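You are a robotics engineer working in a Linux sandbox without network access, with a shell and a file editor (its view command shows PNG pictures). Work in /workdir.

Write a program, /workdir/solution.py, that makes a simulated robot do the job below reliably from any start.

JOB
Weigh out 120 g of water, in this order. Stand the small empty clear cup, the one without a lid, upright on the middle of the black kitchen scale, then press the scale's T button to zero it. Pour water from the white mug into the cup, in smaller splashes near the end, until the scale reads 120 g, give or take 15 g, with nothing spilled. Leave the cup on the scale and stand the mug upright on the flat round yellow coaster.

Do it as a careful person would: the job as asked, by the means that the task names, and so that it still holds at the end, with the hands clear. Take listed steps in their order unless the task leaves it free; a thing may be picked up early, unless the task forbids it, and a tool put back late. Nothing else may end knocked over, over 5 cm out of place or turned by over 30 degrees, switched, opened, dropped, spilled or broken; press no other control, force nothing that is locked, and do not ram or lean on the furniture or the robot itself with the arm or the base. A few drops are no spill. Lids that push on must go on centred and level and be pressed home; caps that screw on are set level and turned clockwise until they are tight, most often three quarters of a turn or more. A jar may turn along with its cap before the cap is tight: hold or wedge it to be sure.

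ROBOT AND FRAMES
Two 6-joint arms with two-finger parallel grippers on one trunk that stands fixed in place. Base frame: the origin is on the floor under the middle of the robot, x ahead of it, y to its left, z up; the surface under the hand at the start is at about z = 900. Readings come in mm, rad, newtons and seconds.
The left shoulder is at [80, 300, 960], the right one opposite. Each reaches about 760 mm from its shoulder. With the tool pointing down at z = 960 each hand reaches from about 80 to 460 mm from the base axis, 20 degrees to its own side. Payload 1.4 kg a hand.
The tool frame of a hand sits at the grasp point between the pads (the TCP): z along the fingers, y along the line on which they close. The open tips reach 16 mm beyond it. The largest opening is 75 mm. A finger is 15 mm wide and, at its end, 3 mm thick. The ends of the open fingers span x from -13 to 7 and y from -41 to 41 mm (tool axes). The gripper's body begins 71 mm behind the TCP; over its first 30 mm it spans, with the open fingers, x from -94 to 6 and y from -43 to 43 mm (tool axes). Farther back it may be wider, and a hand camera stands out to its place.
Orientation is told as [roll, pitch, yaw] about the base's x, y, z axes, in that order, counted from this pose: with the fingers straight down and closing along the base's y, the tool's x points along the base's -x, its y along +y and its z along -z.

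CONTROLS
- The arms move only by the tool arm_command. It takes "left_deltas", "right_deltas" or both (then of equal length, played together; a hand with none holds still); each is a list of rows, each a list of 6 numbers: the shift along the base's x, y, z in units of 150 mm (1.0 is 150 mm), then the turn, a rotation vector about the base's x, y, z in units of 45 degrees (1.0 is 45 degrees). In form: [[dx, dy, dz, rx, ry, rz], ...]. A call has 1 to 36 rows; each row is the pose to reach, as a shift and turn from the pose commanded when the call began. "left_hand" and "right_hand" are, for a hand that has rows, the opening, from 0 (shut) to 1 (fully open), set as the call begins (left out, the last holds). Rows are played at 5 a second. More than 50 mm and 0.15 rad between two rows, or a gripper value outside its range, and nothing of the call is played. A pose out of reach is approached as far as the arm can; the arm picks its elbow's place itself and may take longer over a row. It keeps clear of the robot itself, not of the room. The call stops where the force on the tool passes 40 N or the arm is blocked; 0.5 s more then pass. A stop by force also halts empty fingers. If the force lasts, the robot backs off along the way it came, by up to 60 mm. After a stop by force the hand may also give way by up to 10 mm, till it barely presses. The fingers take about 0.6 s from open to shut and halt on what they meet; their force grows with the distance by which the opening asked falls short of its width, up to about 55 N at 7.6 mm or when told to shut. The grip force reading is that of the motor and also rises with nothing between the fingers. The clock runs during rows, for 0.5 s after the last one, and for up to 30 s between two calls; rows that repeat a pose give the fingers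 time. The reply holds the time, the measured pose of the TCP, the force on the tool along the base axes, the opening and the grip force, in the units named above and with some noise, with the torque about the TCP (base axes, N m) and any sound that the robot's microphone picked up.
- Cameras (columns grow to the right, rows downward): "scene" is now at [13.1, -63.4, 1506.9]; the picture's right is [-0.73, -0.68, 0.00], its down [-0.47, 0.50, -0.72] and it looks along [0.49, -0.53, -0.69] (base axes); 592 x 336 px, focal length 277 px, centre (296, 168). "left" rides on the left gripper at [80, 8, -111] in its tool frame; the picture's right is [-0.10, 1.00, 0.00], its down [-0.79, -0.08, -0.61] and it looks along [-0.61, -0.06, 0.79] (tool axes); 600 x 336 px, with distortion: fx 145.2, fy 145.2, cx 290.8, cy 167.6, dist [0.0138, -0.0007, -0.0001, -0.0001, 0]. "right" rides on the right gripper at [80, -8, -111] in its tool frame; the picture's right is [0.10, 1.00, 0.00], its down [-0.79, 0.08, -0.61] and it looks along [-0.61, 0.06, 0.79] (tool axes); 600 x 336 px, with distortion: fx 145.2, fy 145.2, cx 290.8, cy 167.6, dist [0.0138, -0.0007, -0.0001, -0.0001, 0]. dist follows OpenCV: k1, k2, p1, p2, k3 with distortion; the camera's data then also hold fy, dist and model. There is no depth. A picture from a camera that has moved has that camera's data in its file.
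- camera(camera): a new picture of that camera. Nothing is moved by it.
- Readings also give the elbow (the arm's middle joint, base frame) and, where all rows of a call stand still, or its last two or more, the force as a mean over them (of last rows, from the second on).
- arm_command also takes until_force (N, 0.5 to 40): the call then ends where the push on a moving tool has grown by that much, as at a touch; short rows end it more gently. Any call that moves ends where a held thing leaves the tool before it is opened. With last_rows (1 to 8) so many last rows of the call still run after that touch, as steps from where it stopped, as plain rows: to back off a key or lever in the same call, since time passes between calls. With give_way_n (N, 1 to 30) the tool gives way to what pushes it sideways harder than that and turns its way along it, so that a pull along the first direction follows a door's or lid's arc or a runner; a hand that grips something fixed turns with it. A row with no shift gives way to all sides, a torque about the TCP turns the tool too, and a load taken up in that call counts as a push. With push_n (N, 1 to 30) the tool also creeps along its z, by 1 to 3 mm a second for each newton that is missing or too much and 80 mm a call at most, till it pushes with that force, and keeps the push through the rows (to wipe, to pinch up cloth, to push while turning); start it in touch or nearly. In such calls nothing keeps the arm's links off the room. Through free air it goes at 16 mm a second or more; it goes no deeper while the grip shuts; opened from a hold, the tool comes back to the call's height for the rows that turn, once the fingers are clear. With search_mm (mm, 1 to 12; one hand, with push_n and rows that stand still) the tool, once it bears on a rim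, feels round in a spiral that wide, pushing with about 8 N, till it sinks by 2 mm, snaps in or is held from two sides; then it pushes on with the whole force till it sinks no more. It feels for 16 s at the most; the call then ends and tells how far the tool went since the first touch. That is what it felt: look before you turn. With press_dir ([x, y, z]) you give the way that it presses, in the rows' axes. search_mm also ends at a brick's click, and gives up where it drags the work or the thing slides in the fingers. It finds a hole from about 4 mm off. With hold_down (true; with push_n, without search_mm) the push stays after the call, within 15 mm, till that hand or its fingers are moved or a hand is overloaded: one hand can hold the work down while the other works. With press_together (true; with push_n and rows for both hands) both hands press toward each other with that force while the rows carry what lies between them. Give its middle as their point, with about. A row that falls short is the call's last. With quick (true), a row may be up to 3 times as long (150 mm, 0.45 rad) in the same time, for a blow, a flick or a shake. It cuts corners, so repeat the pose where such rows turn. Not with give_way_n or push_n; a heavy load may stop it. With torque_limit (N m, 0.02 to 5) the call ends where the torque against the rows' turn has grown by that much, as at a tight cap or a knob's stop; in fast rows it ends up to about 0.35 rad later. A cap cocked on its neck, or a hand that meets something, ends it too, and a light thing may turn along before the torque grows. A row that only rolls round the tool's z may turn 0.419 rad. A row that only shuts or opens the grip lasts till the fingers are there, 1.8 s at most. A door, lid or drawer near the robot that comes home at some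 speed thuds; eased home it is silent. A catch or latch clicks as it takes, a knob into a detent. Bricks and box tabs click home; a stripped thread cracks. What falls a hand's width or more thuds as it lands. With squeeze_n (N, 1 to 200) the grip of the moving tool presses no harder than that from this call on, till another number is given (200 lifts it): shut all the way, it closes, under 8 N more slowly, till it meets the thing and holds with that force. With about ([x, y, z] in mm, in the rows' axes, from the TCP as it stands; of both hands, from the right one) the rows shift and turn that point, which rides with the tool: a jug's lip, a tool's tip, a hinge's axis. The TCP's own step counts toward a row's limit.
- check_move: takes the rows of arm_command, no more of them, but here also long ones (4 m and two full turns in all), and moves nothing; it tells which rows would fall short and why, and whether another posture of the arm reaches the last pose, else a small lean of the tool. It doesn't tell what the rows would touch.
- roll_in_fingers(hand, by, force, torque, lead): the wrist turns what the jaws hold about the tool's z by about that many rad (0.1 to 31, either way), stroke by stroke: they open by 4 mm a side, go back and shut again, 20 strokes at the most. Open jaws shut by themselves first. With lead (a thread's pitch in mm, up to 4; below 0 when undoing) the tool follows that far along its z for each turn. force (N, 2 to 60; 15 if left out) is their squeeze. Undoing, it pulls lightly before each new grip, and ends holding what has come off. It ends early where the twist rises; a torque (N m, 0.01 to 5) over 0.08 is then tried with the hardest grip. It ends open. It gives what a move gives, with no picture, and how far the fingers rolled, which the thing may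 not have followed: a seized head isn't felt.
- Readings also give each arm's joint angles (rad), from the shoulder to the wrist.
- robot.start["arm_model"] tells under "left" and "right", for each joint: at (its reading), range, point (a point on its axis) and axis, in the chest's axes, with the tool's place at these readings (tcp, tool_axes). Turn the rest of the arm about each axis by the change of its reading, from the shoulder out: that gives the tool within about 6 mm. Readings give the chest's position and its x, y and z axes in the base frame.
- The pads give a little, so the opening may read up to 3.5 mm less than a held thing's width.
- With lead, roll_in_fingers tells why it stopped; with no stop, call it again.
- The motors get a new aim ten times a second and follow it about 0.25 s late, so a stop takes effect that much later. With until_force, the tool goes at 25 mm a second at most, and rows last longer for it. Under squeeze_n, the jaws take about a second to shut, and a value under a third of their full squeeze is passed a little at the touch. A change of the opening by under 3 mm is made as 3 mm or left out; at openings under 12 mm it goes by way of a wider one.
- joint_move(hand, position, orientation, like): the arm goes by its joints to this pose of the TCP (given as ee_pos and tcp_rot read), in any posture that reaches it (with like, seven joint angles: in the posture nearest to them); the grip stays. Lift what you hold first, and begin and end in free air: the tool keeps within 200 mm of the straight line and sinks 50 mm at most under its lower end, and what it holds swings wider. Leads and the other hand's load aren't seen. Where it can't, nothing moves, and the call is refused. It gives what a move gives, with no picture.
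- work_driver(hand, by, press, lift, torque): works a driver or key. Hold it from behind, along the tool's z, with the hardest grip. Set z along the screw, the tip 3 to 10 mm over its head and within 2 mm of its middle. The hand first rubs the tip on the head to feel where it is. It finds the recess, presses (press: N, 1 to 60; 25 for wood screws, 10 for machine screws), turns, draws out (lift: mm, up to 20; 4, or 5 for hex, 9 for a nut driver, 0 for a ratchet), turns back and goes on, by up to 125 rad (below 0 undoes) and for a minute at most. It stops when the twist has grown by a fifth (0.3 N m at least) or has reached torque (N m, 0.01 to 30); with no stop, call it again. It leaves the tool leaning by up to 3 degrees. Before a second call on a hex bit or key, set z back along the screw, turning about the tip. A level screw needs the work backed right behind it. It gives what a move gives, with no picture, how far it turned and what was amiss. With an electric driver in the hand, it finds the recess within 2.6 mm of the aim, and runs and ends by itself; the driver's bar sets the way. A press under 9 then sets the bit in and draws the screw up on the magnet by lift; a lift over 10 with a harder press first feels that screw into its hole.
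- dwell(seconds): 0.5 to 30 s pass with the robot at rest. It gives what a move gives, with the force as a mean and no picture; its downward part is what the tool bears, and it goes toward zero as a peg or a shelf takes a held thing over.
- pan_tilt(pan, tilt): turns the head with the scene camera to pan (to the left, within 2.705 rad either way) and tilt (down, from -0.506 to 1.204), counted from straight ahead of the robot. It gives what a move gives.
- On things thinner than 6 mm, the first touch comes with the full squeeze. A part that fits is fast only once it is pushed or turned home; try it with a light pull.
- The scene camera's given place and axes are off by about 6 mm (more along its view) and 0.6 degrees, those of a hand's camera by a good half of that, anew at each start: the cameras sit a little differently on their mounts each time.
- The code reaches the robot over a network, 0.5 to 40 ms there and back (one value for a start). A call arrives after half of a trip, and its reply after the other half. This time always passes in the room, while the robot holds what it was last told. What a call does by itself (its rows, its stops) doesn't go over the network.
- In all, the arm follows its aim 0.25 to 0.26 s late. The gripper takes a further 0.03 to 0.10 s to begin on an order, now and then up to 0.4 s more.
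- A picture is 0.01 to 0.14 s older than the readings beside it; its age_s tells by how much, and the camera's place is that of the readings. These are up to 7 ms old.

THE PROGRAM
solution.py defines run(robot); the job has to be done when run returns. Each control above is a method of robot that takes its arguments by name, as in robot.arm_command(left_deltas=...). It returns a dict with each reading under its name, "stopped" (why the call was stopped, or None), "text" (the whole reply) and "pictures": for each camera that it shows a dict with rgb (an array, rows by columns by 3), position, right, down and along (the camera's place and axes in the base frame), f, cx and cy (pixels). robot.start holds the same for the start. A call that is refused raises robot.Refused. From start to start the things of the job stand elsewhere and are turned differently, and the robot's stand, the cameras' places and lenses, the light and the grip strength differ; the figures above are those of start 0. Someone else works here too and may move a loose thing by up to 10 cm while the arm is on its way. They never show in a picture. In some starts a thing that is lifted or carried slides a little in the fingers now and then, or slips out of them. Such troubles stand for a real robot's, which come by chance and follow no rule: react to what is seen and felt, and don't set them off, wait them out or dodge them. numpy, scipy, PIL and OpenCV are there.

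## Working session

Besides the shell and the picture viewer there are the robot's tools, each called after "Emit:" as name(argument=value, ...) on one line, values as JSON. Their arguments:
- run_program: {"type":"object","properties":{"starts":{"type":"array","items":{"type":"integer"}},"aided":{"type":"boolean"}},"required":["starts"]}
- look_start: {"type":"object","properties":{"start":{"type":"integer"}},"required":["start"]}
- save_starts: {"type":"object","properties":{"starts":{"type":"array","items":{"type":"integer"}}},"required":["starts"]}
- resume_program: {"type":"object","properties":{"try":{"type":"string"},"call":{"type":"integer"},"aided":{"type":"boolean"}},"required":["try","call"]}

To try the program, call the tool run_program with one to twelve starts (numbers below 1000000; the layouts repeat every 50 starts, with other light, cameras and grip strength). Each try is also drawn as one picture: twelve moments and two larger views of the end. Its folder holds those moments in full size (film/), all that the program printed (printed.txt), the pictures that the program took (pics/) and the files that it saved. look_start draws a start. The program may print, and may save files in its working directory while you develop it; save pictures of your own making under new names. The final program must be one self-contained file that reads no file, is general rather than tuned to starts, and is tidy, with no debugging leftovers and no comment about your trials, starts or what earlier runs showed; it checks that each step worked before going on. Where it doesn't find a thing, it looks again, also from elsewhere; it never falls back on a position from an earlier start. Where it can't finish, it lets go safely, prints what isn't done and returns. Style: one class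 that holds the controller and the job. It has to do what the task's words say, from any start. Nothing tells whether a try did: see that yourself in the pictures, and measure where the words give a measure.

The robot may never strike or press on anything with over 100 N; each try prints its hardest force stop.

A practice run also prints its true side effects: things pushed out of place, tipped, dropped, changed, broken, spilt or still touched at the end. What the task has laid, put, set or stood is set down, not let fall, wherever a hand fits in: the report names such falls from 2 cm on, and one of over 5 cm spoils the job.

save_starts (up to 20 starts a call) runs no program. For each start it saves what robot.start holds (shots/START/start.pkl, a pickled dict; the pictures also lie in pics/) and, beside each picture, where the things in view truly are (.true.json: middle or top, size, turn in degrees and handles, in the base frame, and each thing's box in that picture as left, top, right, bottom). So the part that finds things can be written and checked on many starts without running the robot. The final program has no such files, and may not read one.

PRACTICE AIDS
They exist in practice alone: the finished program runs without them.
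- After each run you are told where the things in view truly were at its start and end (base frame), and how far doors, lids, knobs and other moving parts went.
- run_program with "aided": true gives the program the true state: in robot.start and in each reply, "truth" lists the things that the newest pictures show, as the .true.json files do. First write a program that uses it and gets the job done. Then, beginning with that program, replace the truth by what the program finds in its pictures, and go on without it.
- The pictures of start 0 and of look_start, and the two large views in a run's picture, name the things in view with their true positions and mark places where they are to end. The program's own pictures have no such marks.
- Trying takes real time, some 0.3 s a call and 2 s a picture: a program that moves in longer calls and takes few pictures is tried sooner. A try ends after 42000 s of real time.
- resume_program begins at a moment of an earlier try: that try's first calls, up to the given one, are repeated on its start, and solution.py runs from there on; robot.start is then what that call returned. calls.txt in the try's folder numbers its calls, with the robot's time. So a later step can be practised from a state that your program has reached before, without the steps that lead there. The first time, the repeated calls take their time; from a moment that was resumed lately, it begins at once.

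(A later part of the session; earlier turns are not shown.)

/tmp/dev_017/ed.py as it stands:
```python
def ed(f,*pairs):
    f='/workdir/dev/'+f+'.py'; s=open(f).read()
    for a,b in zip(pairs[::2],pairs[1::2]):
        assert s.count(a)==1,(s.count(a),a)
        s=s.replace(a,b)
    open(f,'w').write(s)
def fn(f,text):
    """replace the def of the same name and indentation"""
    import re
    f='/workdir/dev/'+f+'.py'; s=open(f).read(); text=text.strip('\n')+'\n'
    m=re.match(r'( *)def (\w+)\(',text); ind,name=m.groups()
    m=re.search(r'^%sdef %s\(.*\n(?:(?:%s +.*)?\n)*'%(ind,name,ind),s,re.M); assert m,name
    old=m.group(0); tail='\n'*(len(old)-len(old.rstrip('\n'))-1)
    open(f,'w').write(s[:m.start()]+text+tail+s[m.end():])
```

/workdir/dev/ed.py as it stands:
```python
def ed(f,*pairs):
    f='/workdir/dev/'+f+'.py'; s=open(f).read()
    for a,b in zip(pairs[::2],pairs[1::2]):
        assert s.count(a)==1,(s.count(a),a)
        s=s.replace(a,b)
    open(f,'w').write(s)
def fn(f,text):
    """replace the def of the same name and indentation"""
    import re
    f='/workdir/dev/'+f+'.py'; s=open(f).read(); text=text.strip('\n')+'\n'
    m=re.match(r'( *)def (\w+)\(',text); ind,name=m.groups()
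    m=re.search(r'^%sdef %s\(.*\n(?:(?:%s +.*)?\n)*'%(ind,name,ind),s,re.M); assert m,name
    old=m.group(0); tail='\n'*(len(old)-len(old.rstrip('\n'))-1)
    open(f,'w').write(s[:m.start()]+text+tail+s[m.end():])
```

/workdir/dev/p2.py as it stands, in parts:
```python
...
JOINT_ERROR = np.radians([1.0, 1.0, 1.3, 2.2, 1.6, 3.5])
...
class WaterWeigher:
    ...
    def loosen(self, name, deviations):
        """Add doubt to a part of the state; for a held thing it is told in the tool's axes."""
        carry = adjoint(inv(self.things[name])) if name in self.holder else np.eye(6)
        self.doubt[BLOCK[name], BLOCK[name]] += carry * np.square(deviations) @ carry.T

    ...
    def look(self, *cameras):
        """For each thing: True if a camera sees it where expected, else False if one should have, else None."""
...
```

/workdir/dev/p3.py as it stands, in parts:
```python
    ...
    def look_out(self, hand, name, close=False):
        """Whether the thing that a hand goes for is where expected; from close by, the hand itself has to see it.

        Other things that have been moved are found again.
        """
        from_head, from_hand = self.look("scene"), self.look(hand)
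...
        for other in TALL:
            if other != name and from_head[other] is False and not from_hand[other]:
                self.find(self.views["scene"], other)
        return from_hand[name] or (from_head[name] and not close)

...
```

View /tmp/m.png

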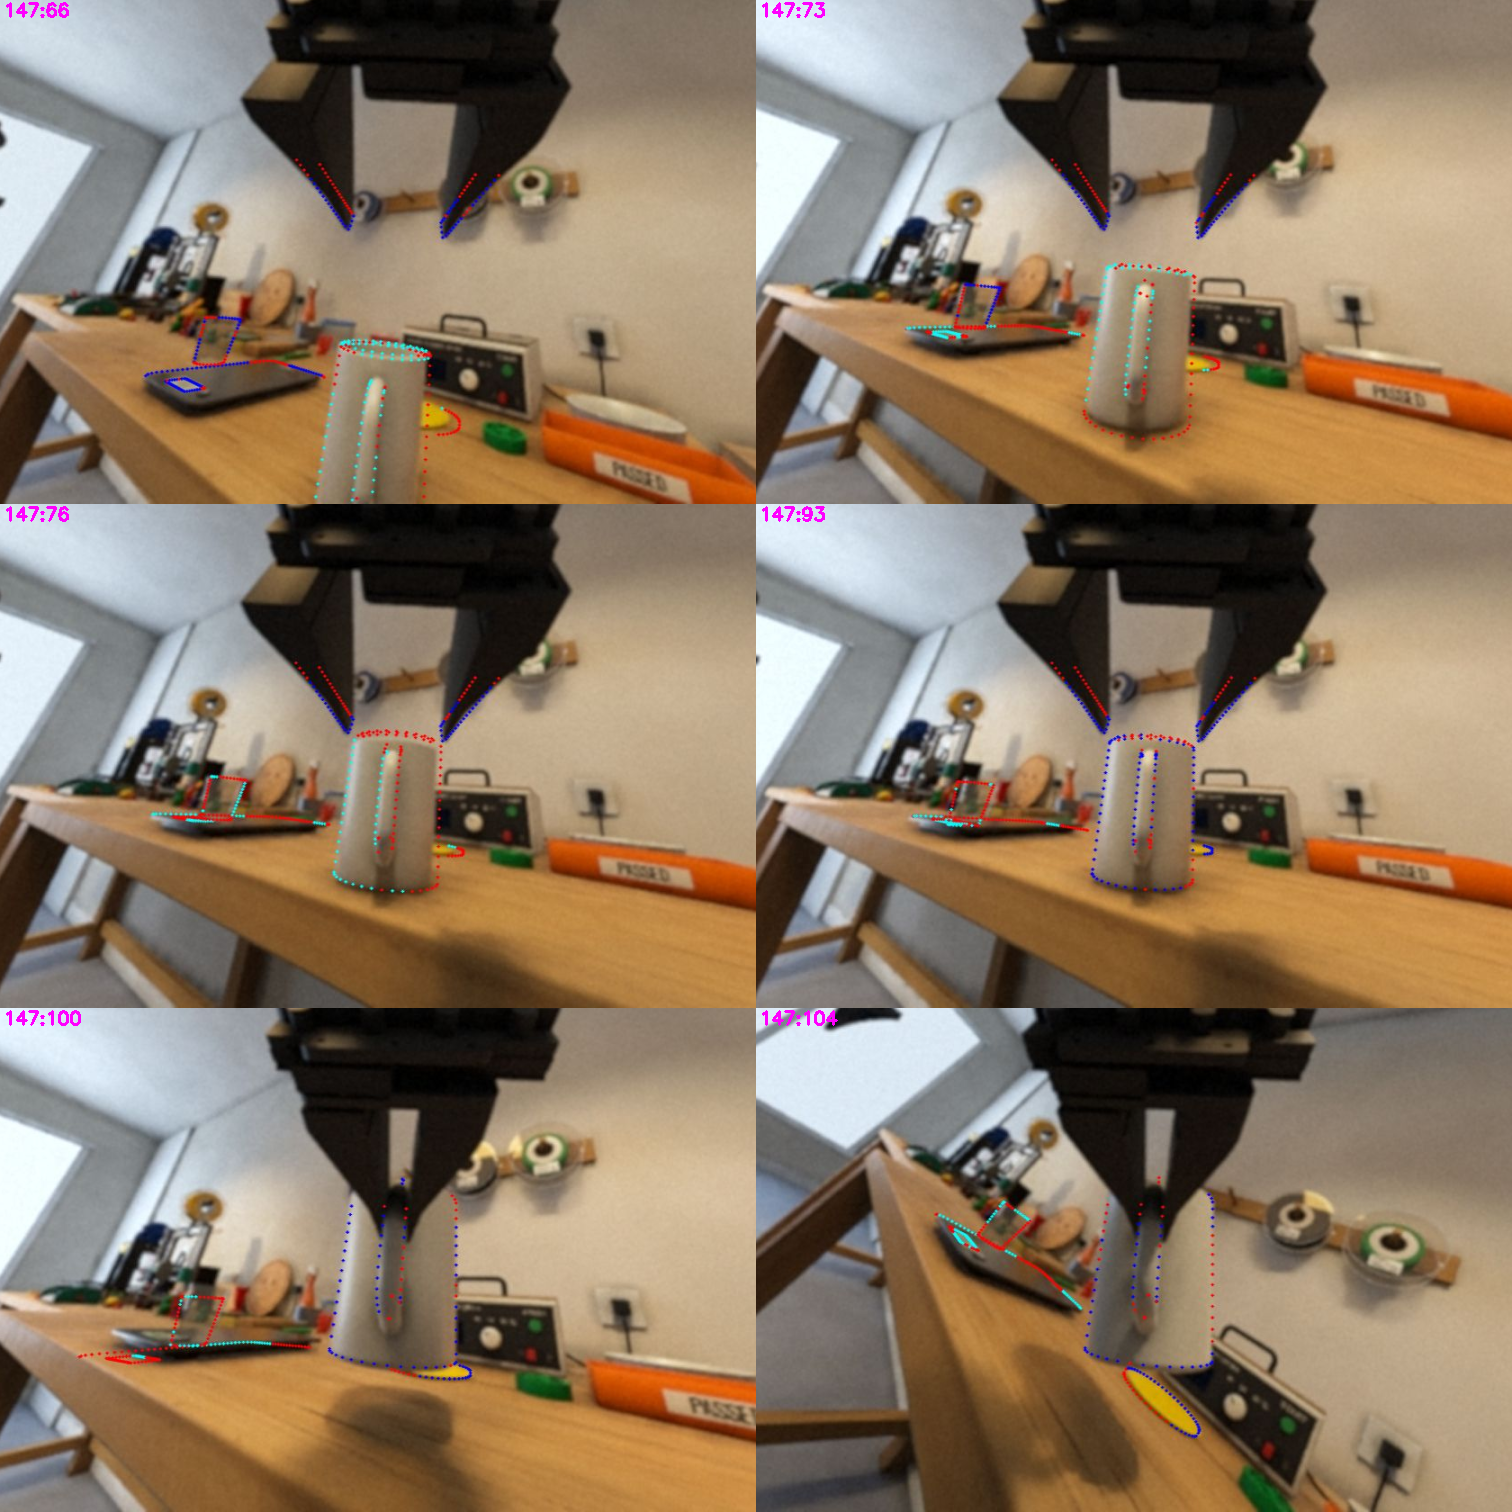

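```bash
cd /workdir; ./py - <<'E'
from ed import *
ed('p3','''        from_head, from_hand = self.look("scene"), self.look(hand)
''','''        from_head, from_hand = self.look("scene"), self.look(hand)
        if from_head[name] and from_hand[name] is False:
            self.loosen(hand + " joints", JOINT_ERROR / 2)
            from_hand = self.look(hand)
''')
E
./build dev; awk 'length>120{print FILENAME":"FNR": "length}' dev/p?.py
```

```text
1597 solution.py
dev/p1.py:458: 122
dev/p1.py:462: 121
dev/p2.py:301: 121
dev/p2.py:315: 121
```

Emit:
run_program(starts=[142,146,147,151,153,156,159,161,163,166,167,172], aided=true)

```text
start 142: the program ran to its end; ended at 270 s after 181 calls; force stops 0; side effects: none; picture: runs/024_start142/film.png
truly, at the start (base frame, mm): rinsing cup middle [629.0, 184.0, 943.0], turned 126.0 degrees; kitchen scale pan top [748.0, -10.0, 918.0], turned -90.0 degrees; kitchen scale tare button middle [644.0, -65.0, 919.0], slid to -0.0 (shut 0.0, open 2.0); plastic mug middle [662.0, -161.0, 955.0], turned -170.0 degrees; round coaster middle [823.0, -255.0, 902.0], turned -60.0 degrees; kitchen scale middle [730.0, -10.0, 909.0], turned -90.0 degrees
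truly, at the end (base frame, mm): rinsing cup middle [695.0, 26.0, 961.0], turned 123.0 degrees; kitchen scale pan top [748.0, -10.0, 918.0], turned -90.0 degrees; kitchen scale tare button middle [644.0, -65.0, 919.0], slid to -0.0 (shut 0.0, open 2.0); plastic mug middle [663.0, -162.0, 955.0], turned -171.0 degrees; round coaster middle [823.0, -255.0, 902.0], turned -60.0 degrees
truly, parts that move: kitchen scale tare button slides from 0 (shut) to 2 (open) mm: -0 at the start, -0 to 2 on the way, -0 at the end; dryer heat dial turns from -45 (shut) to 45 (open) degrees: -45 at the start, -45 to -45 on the way, -45 at the end; green sun gear turns from 0 (shut) to 360 (open) degrees: 0 at the start, 0 to 0 on the way, 0 at the end; dryer power switch slides from 0 (shut) to 9 (open) mm: 0 at the start, 0 to 0 on the way, 0 at the end; dryer start button slides from 0 (shut) to 2 (open) mm: -0 at the start, -0 to -0 on the way, -0 at the end

start 146: the program ran to its end; ended at 221 s after 186 calls; force stops 0; side effects: none; picture: runs/024_start146/film.png
truly, at the start (base frame, mm): rinsing cup middle [570.0, 330.0, 943.0], turned 31.0 degrees; kitchen scale pan top [598.0, 90.0, 918.0], turned -90.0 degrees; kitchen scale tare button middle [494.0, 35.0, 919.0], slid to -0.0 (shut 0.0, open 2.0); plastic mug middle [529.0, -205.0, 955.0], turned 162.0 degrees; round coaster middle [692.0, -82.0, 902.0], turned 82.0 degrees; gear bearing middle [710.0, -300.0, 907.0], turned -90.0 degrees; sorting tray middle [737.0, -430.0, 917.0], turned -90.0 degrees; dryer heat dial middle [801.0, -230.0, 944.0], turned to -45.0 degrees (shut -45.0, open 45.0); dryer power switch middle [809.0, -283.0, 928.0], slid to 0.0 (shut 0.0, open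 9.0); fox figurine middle [717.0, 529.0, 925.0], turned -100.0 degrees; penguin figurine middle [719.0, 589.0, 927.0], turned -70.0 degrees; kitchen scale middle [580.0, 90.0, 909.0], turned -90.0 degrees; gnome figurine middle [722.0, 645.0, 937.0], turned -105.0 degrees; chick figurine middle [722.0, 480.0, 920.0], turned -60.0 degrees; owl figurine middle [718.0, 699.0, 930.0], turned -80.0 degrees
truly, at the end (base frame, mm): rinsing cup middle [600.0, 87.0, 961.0], turned 3.0 degrees; kitchen scale pan top [598.0, 90.0, 918.0], turned -90.0 degrees; kitchen scale tare button middle [494.0, 35.0, 919.0], slid to -0.0 (shut 0.0, open 2.0); plastic mug middle [678.0, -91.0, 959.0], turned -161.0 degrees; round coaster middle [692.0, -82.0, 902.0], turned 82.0 degrees
truly, parts that move: kitchen scale tare button slides from 0 (shut) to 2 (open) mm: -0 at the start, -0 to 2 on the way, -0 at the end; dryer heat dial turns from -45 (shut) to 45 (open) degrees: -45 at the start, -45 to -45 on the way, -45 at the end; dryer power switch slides from 0 (shut) to 9 (open) mm: 0 at the start, 0 to 0 on the way, 0 at the end; green sun gear turns from 0 (shut) to 360 (open) degrees: 0 at the start, 0 to 0 on the way, 0 at the end; dryer start button slides from 0 (shut) to 2 (open) mm: -0 at the start, -0 to -0 on the way, -0 at the end; dryer lid turns from 0 (shut) to 100 (open) degrees: -0 at the start, -0 to -0 on the way, -0 at the end; green gear turns from 0 (shut) to 360 (open) degrees: -0 at the start, -0 to -0 on the way, -0 at the end; green gear turns from 0 (shut) to 360 (open) degrees: -0 at the start, -0 to -0 on the way, -0 at the end

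start 147: the program ran to its end; ended at 285 s after 231 calls; force stops 0; side effects: none; picture: runs/024_start147/film.png
truly, at the start (base frame, mm): rinsing cup middle [579.0, 292.0, 943.0], turned -43.0 degrees; kitchen scale pan top [548.0, 90.0, 918.0], turned -90.0 degrees; kitchen scale tare button middle [444.0, 35.0, 919.0], slid to -0.0 (shut 0.0, open 2.0); plastic mug middle [483.0, -240.0, 955.0], turned 0.0 degrees; round coaster middle [656.0, -168.0, 902.0], turned -70.0 degrees; kitchen scale middle [530.0, 90.0, 909.0], turned -90.0 degrees; gear bearing middle [660.0, -300.0, 907.0], turned -90.0 degrees; sponge middle [700.0, 390.0, 916.0]; sorting tray middle [687.0, -430.0, 917.0], turned -90.0 degrees; chick figurine middle [672.0, 480.0, 920.0], turned -60.0 degrees; sanding block middle [720.0, 280.0, 915.0], turned -2.0 degrees; fox figurine middle [667.0, 529.0, 925.0], turned -100.0 degrees; plastic scraper middle [725.0, 212.0, 906.0], turned -90.0 degrees
truly, at the end (base frame, mm): rinsing cup middle [551.0, 86.0, 961.0], turned -66.0 degrees; kitchen scale pan top [548.0, 90.0, 918.0], turned -90.0 degrees; kitchen scale tare button middle [444.0, 35.0, 919.0], slid to -0.0 (shut 0.0, open 2.0); plastic mug middle [641.0, -176.0, 959.0], turned -167.0 degrees; round coaster middle [656.0, -168.0, 902.0], turned -70.0 degrees
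truly, parts that move: kitchen scale tare button slides from 0 (shut) to 2 (open) mm: -0 at the start, -0 to 2 on the way, -0 at the end; dryer heat dial turns from -45 (shut) to 45 (open) degrees: -45 at the start, -45 to -45 on the way, -45 at the end; green gear turns from 0 (shut) to 360 (open) degrees: -0 at the start, -0 to -0 on the way, -0 at the end; green gear turns from 0 (shut) to 360 (open) degrees: -0 at the start, -0 to -0 on the way, -0 at the end; green gear turns from 0 (shut) to 360 (open) degrees: -0 at the start, -0 to -0 on the way, -0 at the end; green sun gear turns from 0 (shut) to 360 (open) degrees: 0 at the start, 0 to 0 on the way, 0 at the end; green gear turns from 0 (shut) to 360 (open) degrees: -0 at the start, -0 to -0 on the way, -0 at the end; dryer start button slides from 0 (shut) to 2 (open) mm: -0 at the start, -0 to -0 on the way, -0 at the end

start 151: the program ran to its end; ended at 303 s after 255 calls; force stops 0; side effects: none; picture: runs/024_start151/film.png
truly, at the start (base frame, mm): rinsing cup middle [589.0, 331.0, 943.0], turned -111.0 degrees; kitchen scale pan top [548.0, 90.0, 918.0], turned -90.0 degrees; kitchen scale tare button middle [444.0, 35.0, 919.0], slid to -0.0 (shut 0.0, open 2.0); plastic mug middle [446.0, -132.0, 955.0], turned 41.0 degrees; round coaster middle [638.0, -146.0, 902.0], turned -133.0 degrees; kitchen scale middle [530.0, 90.0, 909.0], turned -90.0 degrees; gear bearing middle [660.0, -300.0, 907.0], turned -90.0 degrees; sorting tray middle [687.0, -430.0, 917.0], turned -90.0 degrees; sponge middle [700.0, 390.0, 916.0]; chick figurine middle [672.0, 480.0, 920.0], turned -60.0 degrees; sanding block middle [720.0, 280.0, 915.0], turned -2.0 degrees; fox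 figurine middle [667.0, 529.0, 925.0], turned -100.0 degrees; plastic scraper middle [725.0, 212.0, 906.0], turned -90.0 degrees
truly, at the end (base frame, mm): rinsing cup middle [549.0, 88.0, 961.0], turned -137.0 degrees; kitchen scale pan top [548.0, 90.0, 918.0], turned -90.0 degrees; kitchen scale tare button middle [444.0, 35.0, 919.0], slid to -0.0 (shut 0.0, open 2.0); plastic mug middle [624.0, -151.0, 959.0], turned -166.0 degrees; round coaster middle [638.0, -146.0, 902.0], turned -133.0 degrees
truly, parts that move: kitchen scale tare button slides from 0 (shut) to 2 (open) mm: -0 at the start, -0 to 2 on the way, -0 at the end; dryer heat dial turns from -45 (shut) to 45 (open) degrees: -45 at the start, -45 to -45 on the way, -45 at the end; green gear turns from 0 (shut) to 360 (open) degrees: -0 at the start, -0 to -0 on the way, -0 at the end; green gear turns from 0 (shut) to 360 (open) degrees: -0 at the start, -0 to -0 on the way, -0 at the end; green gear turns from 0 (shut) to 360 (open) degrees: -0 at the start, -0 to -0 on the way, -0 at the end; green gear turns from 0 (shut) to 360 (open) degrees: -0 at the start, -0 to -0 on the way, -0 at the end; green sun gear turns from 0 (shut) to 360 (open) degrees: 0 at the start, 0 to 0 on the way, 0 at the end; green gear turns from 0 (shut) to 360 (open) degrees: -0 at the start, -0 to -0 on the way, -0 at the end

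start 153: the program ran to its end; ended at 250 s after 209 calls; force stops 0; side effects: none; picture: runs/024_start153/film.png
truly, at the start (base frame, mm): rinsing cup middle [545.0, 312.0, 943.0], turned 146.0 degrees; kitchen scale pan top [598.0, 140.0, 918.0], turned -90.0 degrees; kitchen scale tare button middle [494.0, 85.0, 919.0], slid to -0.0 (shut 0.0, open 2.0); plastic mug middle [497.0, -68.0, 955.0], turned 143.0 degrees; round coaster middle [662.0, -107.0, 902.0], turned -28.0 degrees; gear bearing middle [710.0, -250.0, 907.0], turned -90.0 degrees; sorting tray middle [737.0, -380.0, 917.0], turned -90.0 degrees; dryer power switch middle [809.0, -233.0, 928.0], slid to 0.0 (shut 0.0, open 9.0); dryer heat dial middle [801.0, -180.0, 944.0], turned to -45.0 degrees (shut -45.0, open 45.0); fox figurine middle [717.0, 579.0, 925.0], turned -100.0 degrees; chick figurine middle [722.0, 530.0, 920.0], turned -60.0 degrees; penguin figurine middle [719.0, 639.0, 927.0], turned -70.0 degrees
truly, at the end (base frame, mm): rinsing cup middle [605.0, 140.0, 961.0], turned 126.0 degrees; kitchen scale pan top [598.0, 140.0, 918.0], turned -90.0 degrees; kitchen scale tare button middle [494.0, 85.0, 919.0], slid to -0.0 (shut 0.0, open 2.0); plastic mug middle [649.0, -113.0, 959.0], turned -162.0 degrees; round coaster middle [662.0, -107.0, 902.0], turned -28.0 degrees
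truly, parts that move: kitchen scale tare button slides from 0 (shut) to 2 (open) mm: -0 at the start, -0 to 2 on the way, -0 at the end; dryer power switch slides from 0 (shut) to 9 (open) mm: 0 at the start, 0 to 0 on the way, 0 at the end; dryer heat dial turns from -45 (shut) to 45 (open) degrees: -45 at the start, -45 to -45 on the way, -45 at the end; green gear turns from 0 (shut) to 360 (open) degrees: -0 at the start, -0 to -0 on the way, -0 at the end; green gear turns from 0 (shut) to 360 (open) degrees: -0 at the start, -0 to -0 on the way, -0 at the end; green gear turns from 0 (shut) to 360 (open) degrees: -0 at the start, -0 to -0 on the way, -0 at the end; green sun gear turns from 0 (shut) to 360 (open) degrees: 0 at the start, 0 to 0 on the way, 0 at the end; green gear turns from 0 (shut) to 360 (open) degrees: -0 at the start, -0 to -0 on the way, -0 at the end

start 156: the program ran to its end; ended at 242 s after 210 calls; force stops 0; side effects: none; picture: runs/024_start156/film.png
truly, at the start (base frame, mm): rinsing cup middle [466.0, 280.0, 943.0], turned 167.0 degrees; kitchen scale pan top [548.0, 90.0, 918.0], turned -90.0 degrees; kitchen scale tare button middle [444.0, 35.0, 919.0], slid to -0.0 (shut 0.0, open 2.0); plastic mug middle [442.0, -175.0, 955.0], turned -150.0 degrees; round coaster middle [647.0, -152.0, 902.0], turned -27.0 degrees; kitchen scale middle [530.0, 90.0, 909.0], turned -90.0 degrees; gear bearing middle [660.0, -300.0, 907.0], turned -90.0 degrees; sorting tray middle [687.0, -430.0, 917.0], turned -90.0 degrees; sponge middle [700.0, 390.0, 916.0]; chick figurine middle [672.0, 480.0, 920.0], turned -60.0 degrees; sanding block middle [720.0, 280.0, 915.0], turned -2.0 degrees; fox figurine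 middle [667.0, 529.0, 925.0], turned -100.0 degrees; plastic scraper middle [725.0, 212.0, 906.0], turned -90.0 degrees
truly, at the end (base frame, mm): rinsing cup middle [548.0, 89.0, 961.0], turned 149.0 degrees; kitchen scale pan top [548.0, 90.0, 918.0], turned -90.0 degrees; kitchen scale tare button middle [444.0, 35.0, 919.0], slid to -0.0 (shut 0.0, open 2.0); plastic mug middle [633.0, -157.0, 959.0], turned -166.0 degrees; round coaster middle [647.0, -152.0, 902.0], turned -27.0 degrees
truly, parts that move: kitchen scale tare button slides from 0 (shut) to 2 (open) mm: -0 at the start, -0 to 2 on the way, -0 at the end; dryer heat dial turns from -45 (shut) to 45 (open) degrees: -45 at the start, -45 to -45 on the way, -45 at the end; green gear turns from 0 (shut) to 360 (open) degrees: -0 at the start, -0 to -0 on the way, -0 at the end; green sun gear turns from 0 (shut) to 360 (open) degrees: 0 at the start, 0 to 0 on the way, 0 at the end; green gear turns from 0 (shut) to 360 (open) degrees: -0 at the start, -0 to -0 on the way, -0 at the end; green gear turns from 0 (shut) to 360 (open) degrees: -0 at the start, -0 to -0 on the way, -0 at the end; dryer start button slides from 0 (shut) to 2 (open) mm: -0 at the start, -0 to -0 on the way, -0 at the end; dryer power switch slides from 0 (shut) to 9 (open) mm: 0 at the start, 0 to 0 on the way, 0 at the end

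start 159: the program ran to its end; ended at 269 s after 226 calls; force stops 0; side effects: none; picture: runs/024_start159/film.png
truly, at the start (base frame, mm): rinsing cup middle [561.0, 281.0, 943.0], turned -50.0 degrees; kitchen scale pan top [548.0, 90.0, 918.0], turned -90.0 degrees; kitchen scale tare button middle [444.0, 35.0, 919.0], slid to -0.0 (shut 0.0, open 2.0); plastic mug middle [539.0, -245.0, 955.0], turned -48.0 degrees; round coaster middle [533.0, -93.0, 902.0], turned -79.0 degrees; kitchen scale middle [530.0, 90.0, 909.0], turned -90.0 degrees; gear bearing middle [660.0, -300.0, 907.0], turned -90.0 degrees; sorting tray middle [687.0, -430.0, 917.0], turned -90.0 degrees; sponge middle [700.0, 390.0, 916.0]; chick figurine middle [672.0, 480.0, 920.0], turned -60.0 degrees; sanding block middle [720.0, 280.0, 915.0], turned -2.0 degrees; fox figurine middle [667.0, 529.0, 925.0], turned -100.0 degrees; plastic scraper middle [725.0, 212.0, 906.0], turned -90.0 degrees
truly, at the end (base frame, mm): rinsing cup middle [558.0, 84.0, 961.0], turned -75.0 degrees; kitchen scale pan top [548.0, 90.0, 918.0], turned -90.0 degrees; kitchen scale tare button middle [444.0, 35.0, 919.0], slid to -0.0 (shut 0.0, open 2.0); plastic mug middle [519.0, -100.0, 959.0], turned -157.0 degrees; round coaster middle [533.0, -93.0, 902.0], turned -79.0 degrees
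truly, parts that move: kitchen scale tare button slides from 0 (shut) to 2 (open) mm: -0 at the start, -0 to 2 on the way, -0 at the end; dryer heat dial turns from -45 (shut) to 45 (open) degrees: -45 at the start, -45 to -45 on the way, -45 at the end; green gear turns from 0 (shut) to 360 (open) degrees: -0 at the start, -0 to -0 on the way, -0 at the end; green gear turns from 0 (shut) to 360 (open) degrees: -0 at the start, -0 to -0 on the way, -0 at the end; green gear turns from 0 (shut) to 360 (open) degrees: -0 at the start, -0 to -0 on the way, -0 at the end; green sun gear turns from 0 (shut) to 360 (open) degrees: 0 at the start, 0 to 0 on the way, 0 at the end; green gear turns from 0 (shut) to 360 (open) degrees: -0 at the start, -0 to -0 on the way, -0 at the end; dryer start button slides from 0 (shut) to 2 (open) mm: -0 at the start, -0 to -0 on the way, -0 at the end

start 161: the program ran to its end; ended at 257 s after 216 calls; force stops 0; side effects: none; picture: runs/024_start161/film.png
truly, at the start (base frame, mm): rinsing cup middle [442.0, 285.0, 943.0], turned -143.0 degrees; kitchen scale pan top [548.0, 90.0, 918.0], turned -90.0 degrees; kitchen scale tare button middle [444.0, 35.0, 919.0], slid to -0.0 (shut 0.0, open 2.0); plastic mug middle [547.0, -216.0, 955.0], turned -18.0 degrees; round coaster middle [582.0, -73.0, 902.0], turned -1.0 degrees; kitchen scale middle [530.0, 90.0, 909.0], turned -90.0 degrees; gear bearing middle [660.0, -300.0, 907.0], turned -90.0 degrees; sorting tray middle [687.0, -430.0, 917.0], turned -90.0 degrees; sponge middle [700.0, 390.0, 916.0]; chick figurine middle [672.0, 480.0, 920.0], turned -60.0 degrees; sanding block middle [720.0, 280.0, 915.0], turned -2.0 degrees; fox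 figurine middle [667.0, 529.0, 925.0], turned -100.0 degrees; plastic scraper middle [725.0, 212.0, 906.0], turned -90.0 degrees
truly, at the end (base frame, mm): rinsing cup middle [547.0, 87.0, 961.0], turned -164.0 degrees; kitchen scale pan top [548.0, 90.0, 918.0], turned -90.0 degrees; kitchen scale tare button middle [444.0, 35.0, 919.0], slid to -0.0 (shut 0.0, open 2.0); plastic mug middle [566.0, -82.0, 959.0], turned -157.0 degrees; round coaster middle [582.0, -73.0, 902.0], turned -1.0 degrees
truly, parts that move: kitchen scale tare button slides from 0 (shut) to 2 (open) mm: -0 at the start, -0 to 2 on the way, -0 at the end; dryer heat dial turns from -45 (shut) to 45 (open) degrees: -45 at the start, -45 to -45 on the way, -45 at the end; dryer lid turns from 0 (shut) to 100 (open) degrees: -0 at the start, -0 to -0 on the way, -0 at the end; green gear turns from 0 (shut) to 360 (open) degrees: -0 at the start, -0 to -0 on the way, -0 at the end; green sun gear turns from 0 (shut) to 360 (open) degrees: 0 at the start, 0 to 0 on the way, 0 at the end; green gear turns from 0 (shut) to 360 (open) degrees: -0 at the start, -0 to -0 on the way, -0 at the end; green gear turns from 0 (shut) to 360 (open) degrees: -0 at the start, -0 to -0 on the way, -0 at the end; dryer start button slides from 0 (shut) to 2 (open) mm: -0 at the start, -0 to -0 on the way, -0 at the end

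start 163: the program ran to its end; ended at 324 s after 290 calls; force stops 1, the hardest at 40 N; side effects: none; picture: runs/024_start163/film.png
truly, at the start (base frame, mm): rinsing cup middle [524.0, 333.0, 943.0], turned 131.0 degrees; kitchen scale pan top [548.0, 90.0, 918.0], turned -90.0 degrees; kitchen scale tare button middle [444.0, 35.0, 919.0], slid to -0.0 (shut 0.0, open 2.0); plastic mug middle [496.0, -194.0, 955.0], turned 177.0 degrees; round coaster middle [652.0, -180.0, 902.0], turned 127.0 degrees; kitchen scale middle [530.0, 90.0, 909.0], turned -90.0 degrees; gear bearing middle [660.0, -300.0, 907.0], turned -90.0 degrees; sorting tray middle [687.0, -430.0, 917.0], turned -90.0 degrees; sponge middle [700.0, 390.0, 916.0]; chick figurine middle [672.0, 480.0, 920.0], turned -60.0 degrees; sanding block middle [720.0, 280.0, 915.0], turned -2.0 degrees; fox figurine middle [667.0, 529.0, 925.0], turned -100.0 degrees; plastic scraper middle [725.0, 212.0, 906.0], turned -90.0 degrees
truly, at the end (base frame, mm): rinsing cup middle [553.0, 87.0, 961.0], turned 105.0 degrees; kitchen scale pan top [548.0, 90.0, 918.0], turned -90.0 degrees; kitchen scale tare button middle [444.0, 35.0, 919.0], slid to -0.0 (shut 0.0, open 2.0); plastic mug middle [640.0, -181.0, 959.0], turned -175.0 degrees; round coaster middle [654.0, -180.0, 902.0], turned 127.0 degrees
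truly, parts that move: kitchen scale tare button slides from 0 (shut) to 2 (open) mm: -0 at the start, -0 to 2 on the way, -0 at the end; dryer heat dial turns from -45 (shut) to 45 (open) degrees: -45 at the start, -45 to -45 on the way, -45 at the end; dryer start button slides from 0 (shut) to 2 (open) mm: -0 at the start, -0 to -0 on the way, -0 at the end; green sun gear turns from 0 (shut) to 360 (open) degrees: 0 at the start, 0 to 0 on the way, 0 at the end; green gear turns from 0 (shut) to 360 (open) degrees: -0 at the start, -0 to -0 on the way, -0 at the end; green gear turns from 0 (shut) to 360 (open) degrees: -0 at the start, -0 to -0 on the way, -0 at the end; dryer power switch slides from 0 (shut) to 9 (open) mm: 0 at the start, 0 to 0 on the way, 0 at the end; green gear turns from 0 (shut) to 360 (open) degrees: -0 at the start, -0 to -0 on the way, -0 at the end

start 166: the program ran to its end; ended at 230 s after 195 calls; force stops 0; side effects: none; picture: runs/024_start166/film.png
truly, at the start (base frame, mm): rinsing cup middle [476.0, 295.0, 943.0], turned -107.0 degrees; kitchen scale pan top [548.0, -10.0, 918.0], turned -90.0 degrees; kitchen scale tare button middle [444.0, -65.0, 919.0], slid to -0.0 (shut 0.0, open 2.0); plastic mug middle [454.0, -217.0, 955.0], turned 176.0 degrees; round coaster middle [649.0, -262.0, 902.0], turned 82.0 degrees; kitchen scale middle [530.0, -10.0, 909.0], turned -90.0 degrees; gear bearing middle [660.0, -400.0, 907.0], turned -90.0 degrees; green sun gear middle [660.0, -400.0, 912.0], turned to 0.0 degrees (shut 0.0, open 360.0); chick figurine middle [672.0, 380.0, 920.0], turned -60.0 degrees; fox figurine middle [667.0, 429.0, 925.0], turned -100.0 degrees; sponge middle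 [700.0, 290.0, 916.0]; penguin figurine middle [669.0, 489.0, 927.0], turned -70.0 degrees; sanding block middle [720.0, 180.0, 915.0], turned -2.0 degrees; gnome figurine middle [672.0, 545.0, 937.0], turned -105.0 degrees; sorting tray middle [687.0, -530.0, 917.0], turned -90.0 degrees; dryer heat dial middle [751.0, -330.0, 944.0], turned to -45.0 degrees (shut -45.0, open 45.0)
truly, at the end (base frame, mm): rinsing cup middle [554.0, -16.0, 961.0], turned -130.0 degrees; kitchen scale pan top [548.0, -10.0, 918.0], turned -90.0 degrees; kitchen scale tare button middle [444.0, -65.0, 919.0], slid to -0.0 (shut 0.0, open 2.0); plastic mug middle [637.0, -264.0, 959.0], turned -178.0 degrees; round coaster middle [649.0, -262.0, 902.0], turned 82.0 degrees
truly, parts that move: kitchen scale tare button slides from 0 (shut) to 2 (open) mm: -0 at the start, -0 to 2 on the way, -0 at the end; green sun gear turns from 0 (shut) to 360 (open) degrees: 0 at the start, 0 to 0 on the way, 0 at the end; dryer heat dial turns from -45 (shut) to 45 (open) degrees: -45 at the start, -45 to -45 on the way, -45 at the end; green gear turns from 0 (shut) to 360 (open) degrees: -0 at the start, -0 to -0 on the way, -0 at the end; green gear turns from 0 (shut) to 360 (open) degrees: -0 at the start, -0 to -0 on the way, -0 at the end; green gear turns from 0 (shut) to 360 (open) degrees: -0 at the start, -0 to -0 on the way, -0 at the end; green gear turns from 0 (shut) to 360 (open) degrees: -0 at the start, -0 to -0 on the way, -0 at the end; green gear turns from 0 (shut) to 360 (open) degrees: -0 at the start, -0 to -0 on the way, -0 at the end

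start 167: the program ran to its end; ended at 271 s after 231 calls; force stops 0; side effects: none; picture: runs/024_start167/film.png
truly, at the start (base frame, mm): rinsing cup middle [508.0, 234.0, 943.0], turned -55.0 degrees; kitchen scale pan top [598.0, -60.0, 918.0], turned -90.0 degrees; kitchen scale tare button middle [494.0, -115.0, 919.0], slid to -0.0 (shut 0.0, open 2.0); plastic mug middle [513.0, -229.0, 955.0], turned -77.0 degrees; round coaster middle [699.0, -320.0, 902.0], turned 58.0 degrees; kitchen scale middle [580.0, -60.0, 909.0], turned -90.0 degrees; chick figurine middle [722.0, 330.0, 920.0], turned -60.0 degrees; fox figurine middle [717.0, 379.0, 925.0], turned -100.0 degrees; gear bearing middle [710.0, -450.0, 907.0], turned -90.0 degrees; penguin figurine middle [719.0, 439.0, 927.0], turned -70.0 degrees; sponge middle [750.0, 240.0, 916.0]
truly, at the end (base frame, mm): rinsing cup middle [600.0, -64.0, 961.0], turned -90.0 degrees; kitchen scale pan top [598.0, -60.0, 918.0], turned -90.0 degrees; kitchen scale tare button middle [494.0, -115.0, 919.0], slid to -0.0 (shut 0.0, open 2.0); plastic mug middle [690.0, -320.0, 959.0], turned 176.0 degrees; round coaster middle [699.0, -320.0, 902.0], turned 58.0 degrees
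truly, parts that move: kitchen scale tare button slides from 0 (shut) to 2 (open) mm: -0 at the start, -0 to 2 on the way, -0 at the end; dryer heat dial turns from -45 (shut) to 45 (open) degrees: -45 at the start, -45 to -45 on the way, -45 at the end; dryer start button slides from 0 (shut) to 2 (open) mm: -0 at the start, -0 to -0 on the way, -0 at the end; green sun gear turns from 0 (shut) to 360 (open) degrees: 0 at the start, 0 to 0 on the way, 0 at the end; dryer power switch slides from 0 (shut) to 9 (open) mm: 0 at the start, 0 to 0 on the way, 0 at the end; green gear turns from 0 (shut) to 360 (open) degrees: -0 at the start, -0 to -0 on the way, -0 at the end; green gear turns from 0 (shut) to 360 (open) degrees: -0 at the start, -0 to -0 on the way, -0 at the end; green gear turns from 0 (shut) to 360 (open) degrees: -0 at the start, -0 to -0 on the way, -0 at the end

start 172: the program ran to its end; ended at 237 s after 207 calls; force stops 0; side effects: none; picture: runs/024_start172/film.png
truly, at the start (base frame, mm): rinsing cup middle [475.0, 190.0, 943.0], turned 129.0 degrees; kitchen scale pan top [548.0, -10.0, 918.0], turned -90.0 degrees; kitchen scale tare button middle [444.0, -65.0, 919.0], slid to -0.0 (shut 0.0, open 2.0); plastic mug middle [511.0, -289.0, 955.0], turned -179.0 degrees; round coaster middle [663.0, -226.0, 902.0], turned 4.0 degrees; kitchen scale middle [530.0, -10.0, 909.0], turned -90.0 degrees; gear bearing middle [660.0, -400.0, 907.0], turned -90.0 degrees; green sun gear middle [660.0, -400.0, 912.0], turned to 0.0 degrees (shut 0.0, open 360.0); chick figurine middle [672.0, 380.0, 920.0], turned -60.0 degrees; fox figurine middle [667.0, 429.0, 925.0], turned -100.0 degrees; sponge middle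 [700.0, 290.0, 916.0]; penguin figurine middle [669.0, 489.0, 927.0], turned -70.0 degrees; sanding block middle [720.0, 180.0, 915.0], turned -2.0 degrees; gnome figurine middle [672.0, 545.0, 937.0], turned -105.0 degrees; sorting tray middle [687.0, -530.0, 917.0], turned -90.0 degrees; dryer heat dial middle [751.0, -330.0, 944.0], turned to -45.0 degrees (shut -45.0, open 45.0)
truly, at the end (base frame, mm): rinsing cup middle [550.0, -11.0, 961.0], turned 125.0 degrees; kitchen scale pan top [548.0, -10.0, 918.0], turned -90.0 degrees; kitchen scale tare button middle [444.0, -65.0, 919.0], slid to -0.0 (shut 0.0, open 2.0); plastic mug middle [650.0, -228.0, 959.0], turned -176.0 degrees; round coaster middle [663.0, -226.0, 902.0], turned 3.0 degrees
truly, parts that move: kitchen scale tare button slides from 0 (shut) to 2 (open) mm: -0 at the start, -0 to 2 on the way, -0 at the end; green sun gear turns from 0 (shut) to 360 (open) degrees: 0 at the start, 0 to 0 on the way, 0 at the end; dryer heat dial turns from -45 (shut) to 45 (open) degrees: -45 at the start, -45 to -45 on the way, -45 at the end; dryer start button slides from 0 (shut) to 2 (open) mm: -0 at the start, -0 to -0 on the way, -0 at the end; dryer lid turns from 0 (shut) to 100 (open) degrees: -0 at the start, -0 to -0 on the way, -0 at the end; dryer power switch slides from 0 (shut) to 9 (open) mm: 0 at the start, 0 to 0 on the way, 0 at the end; green gear turns from 0 (shut) to 360 (open) degrees: -0 at the start, -0 to -0 on the way, -0 at the end; green gear turns from 0 (shut) to 360 (open) degrees: -0 at the start, -0 to -0 on the way, -0 at the end
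```

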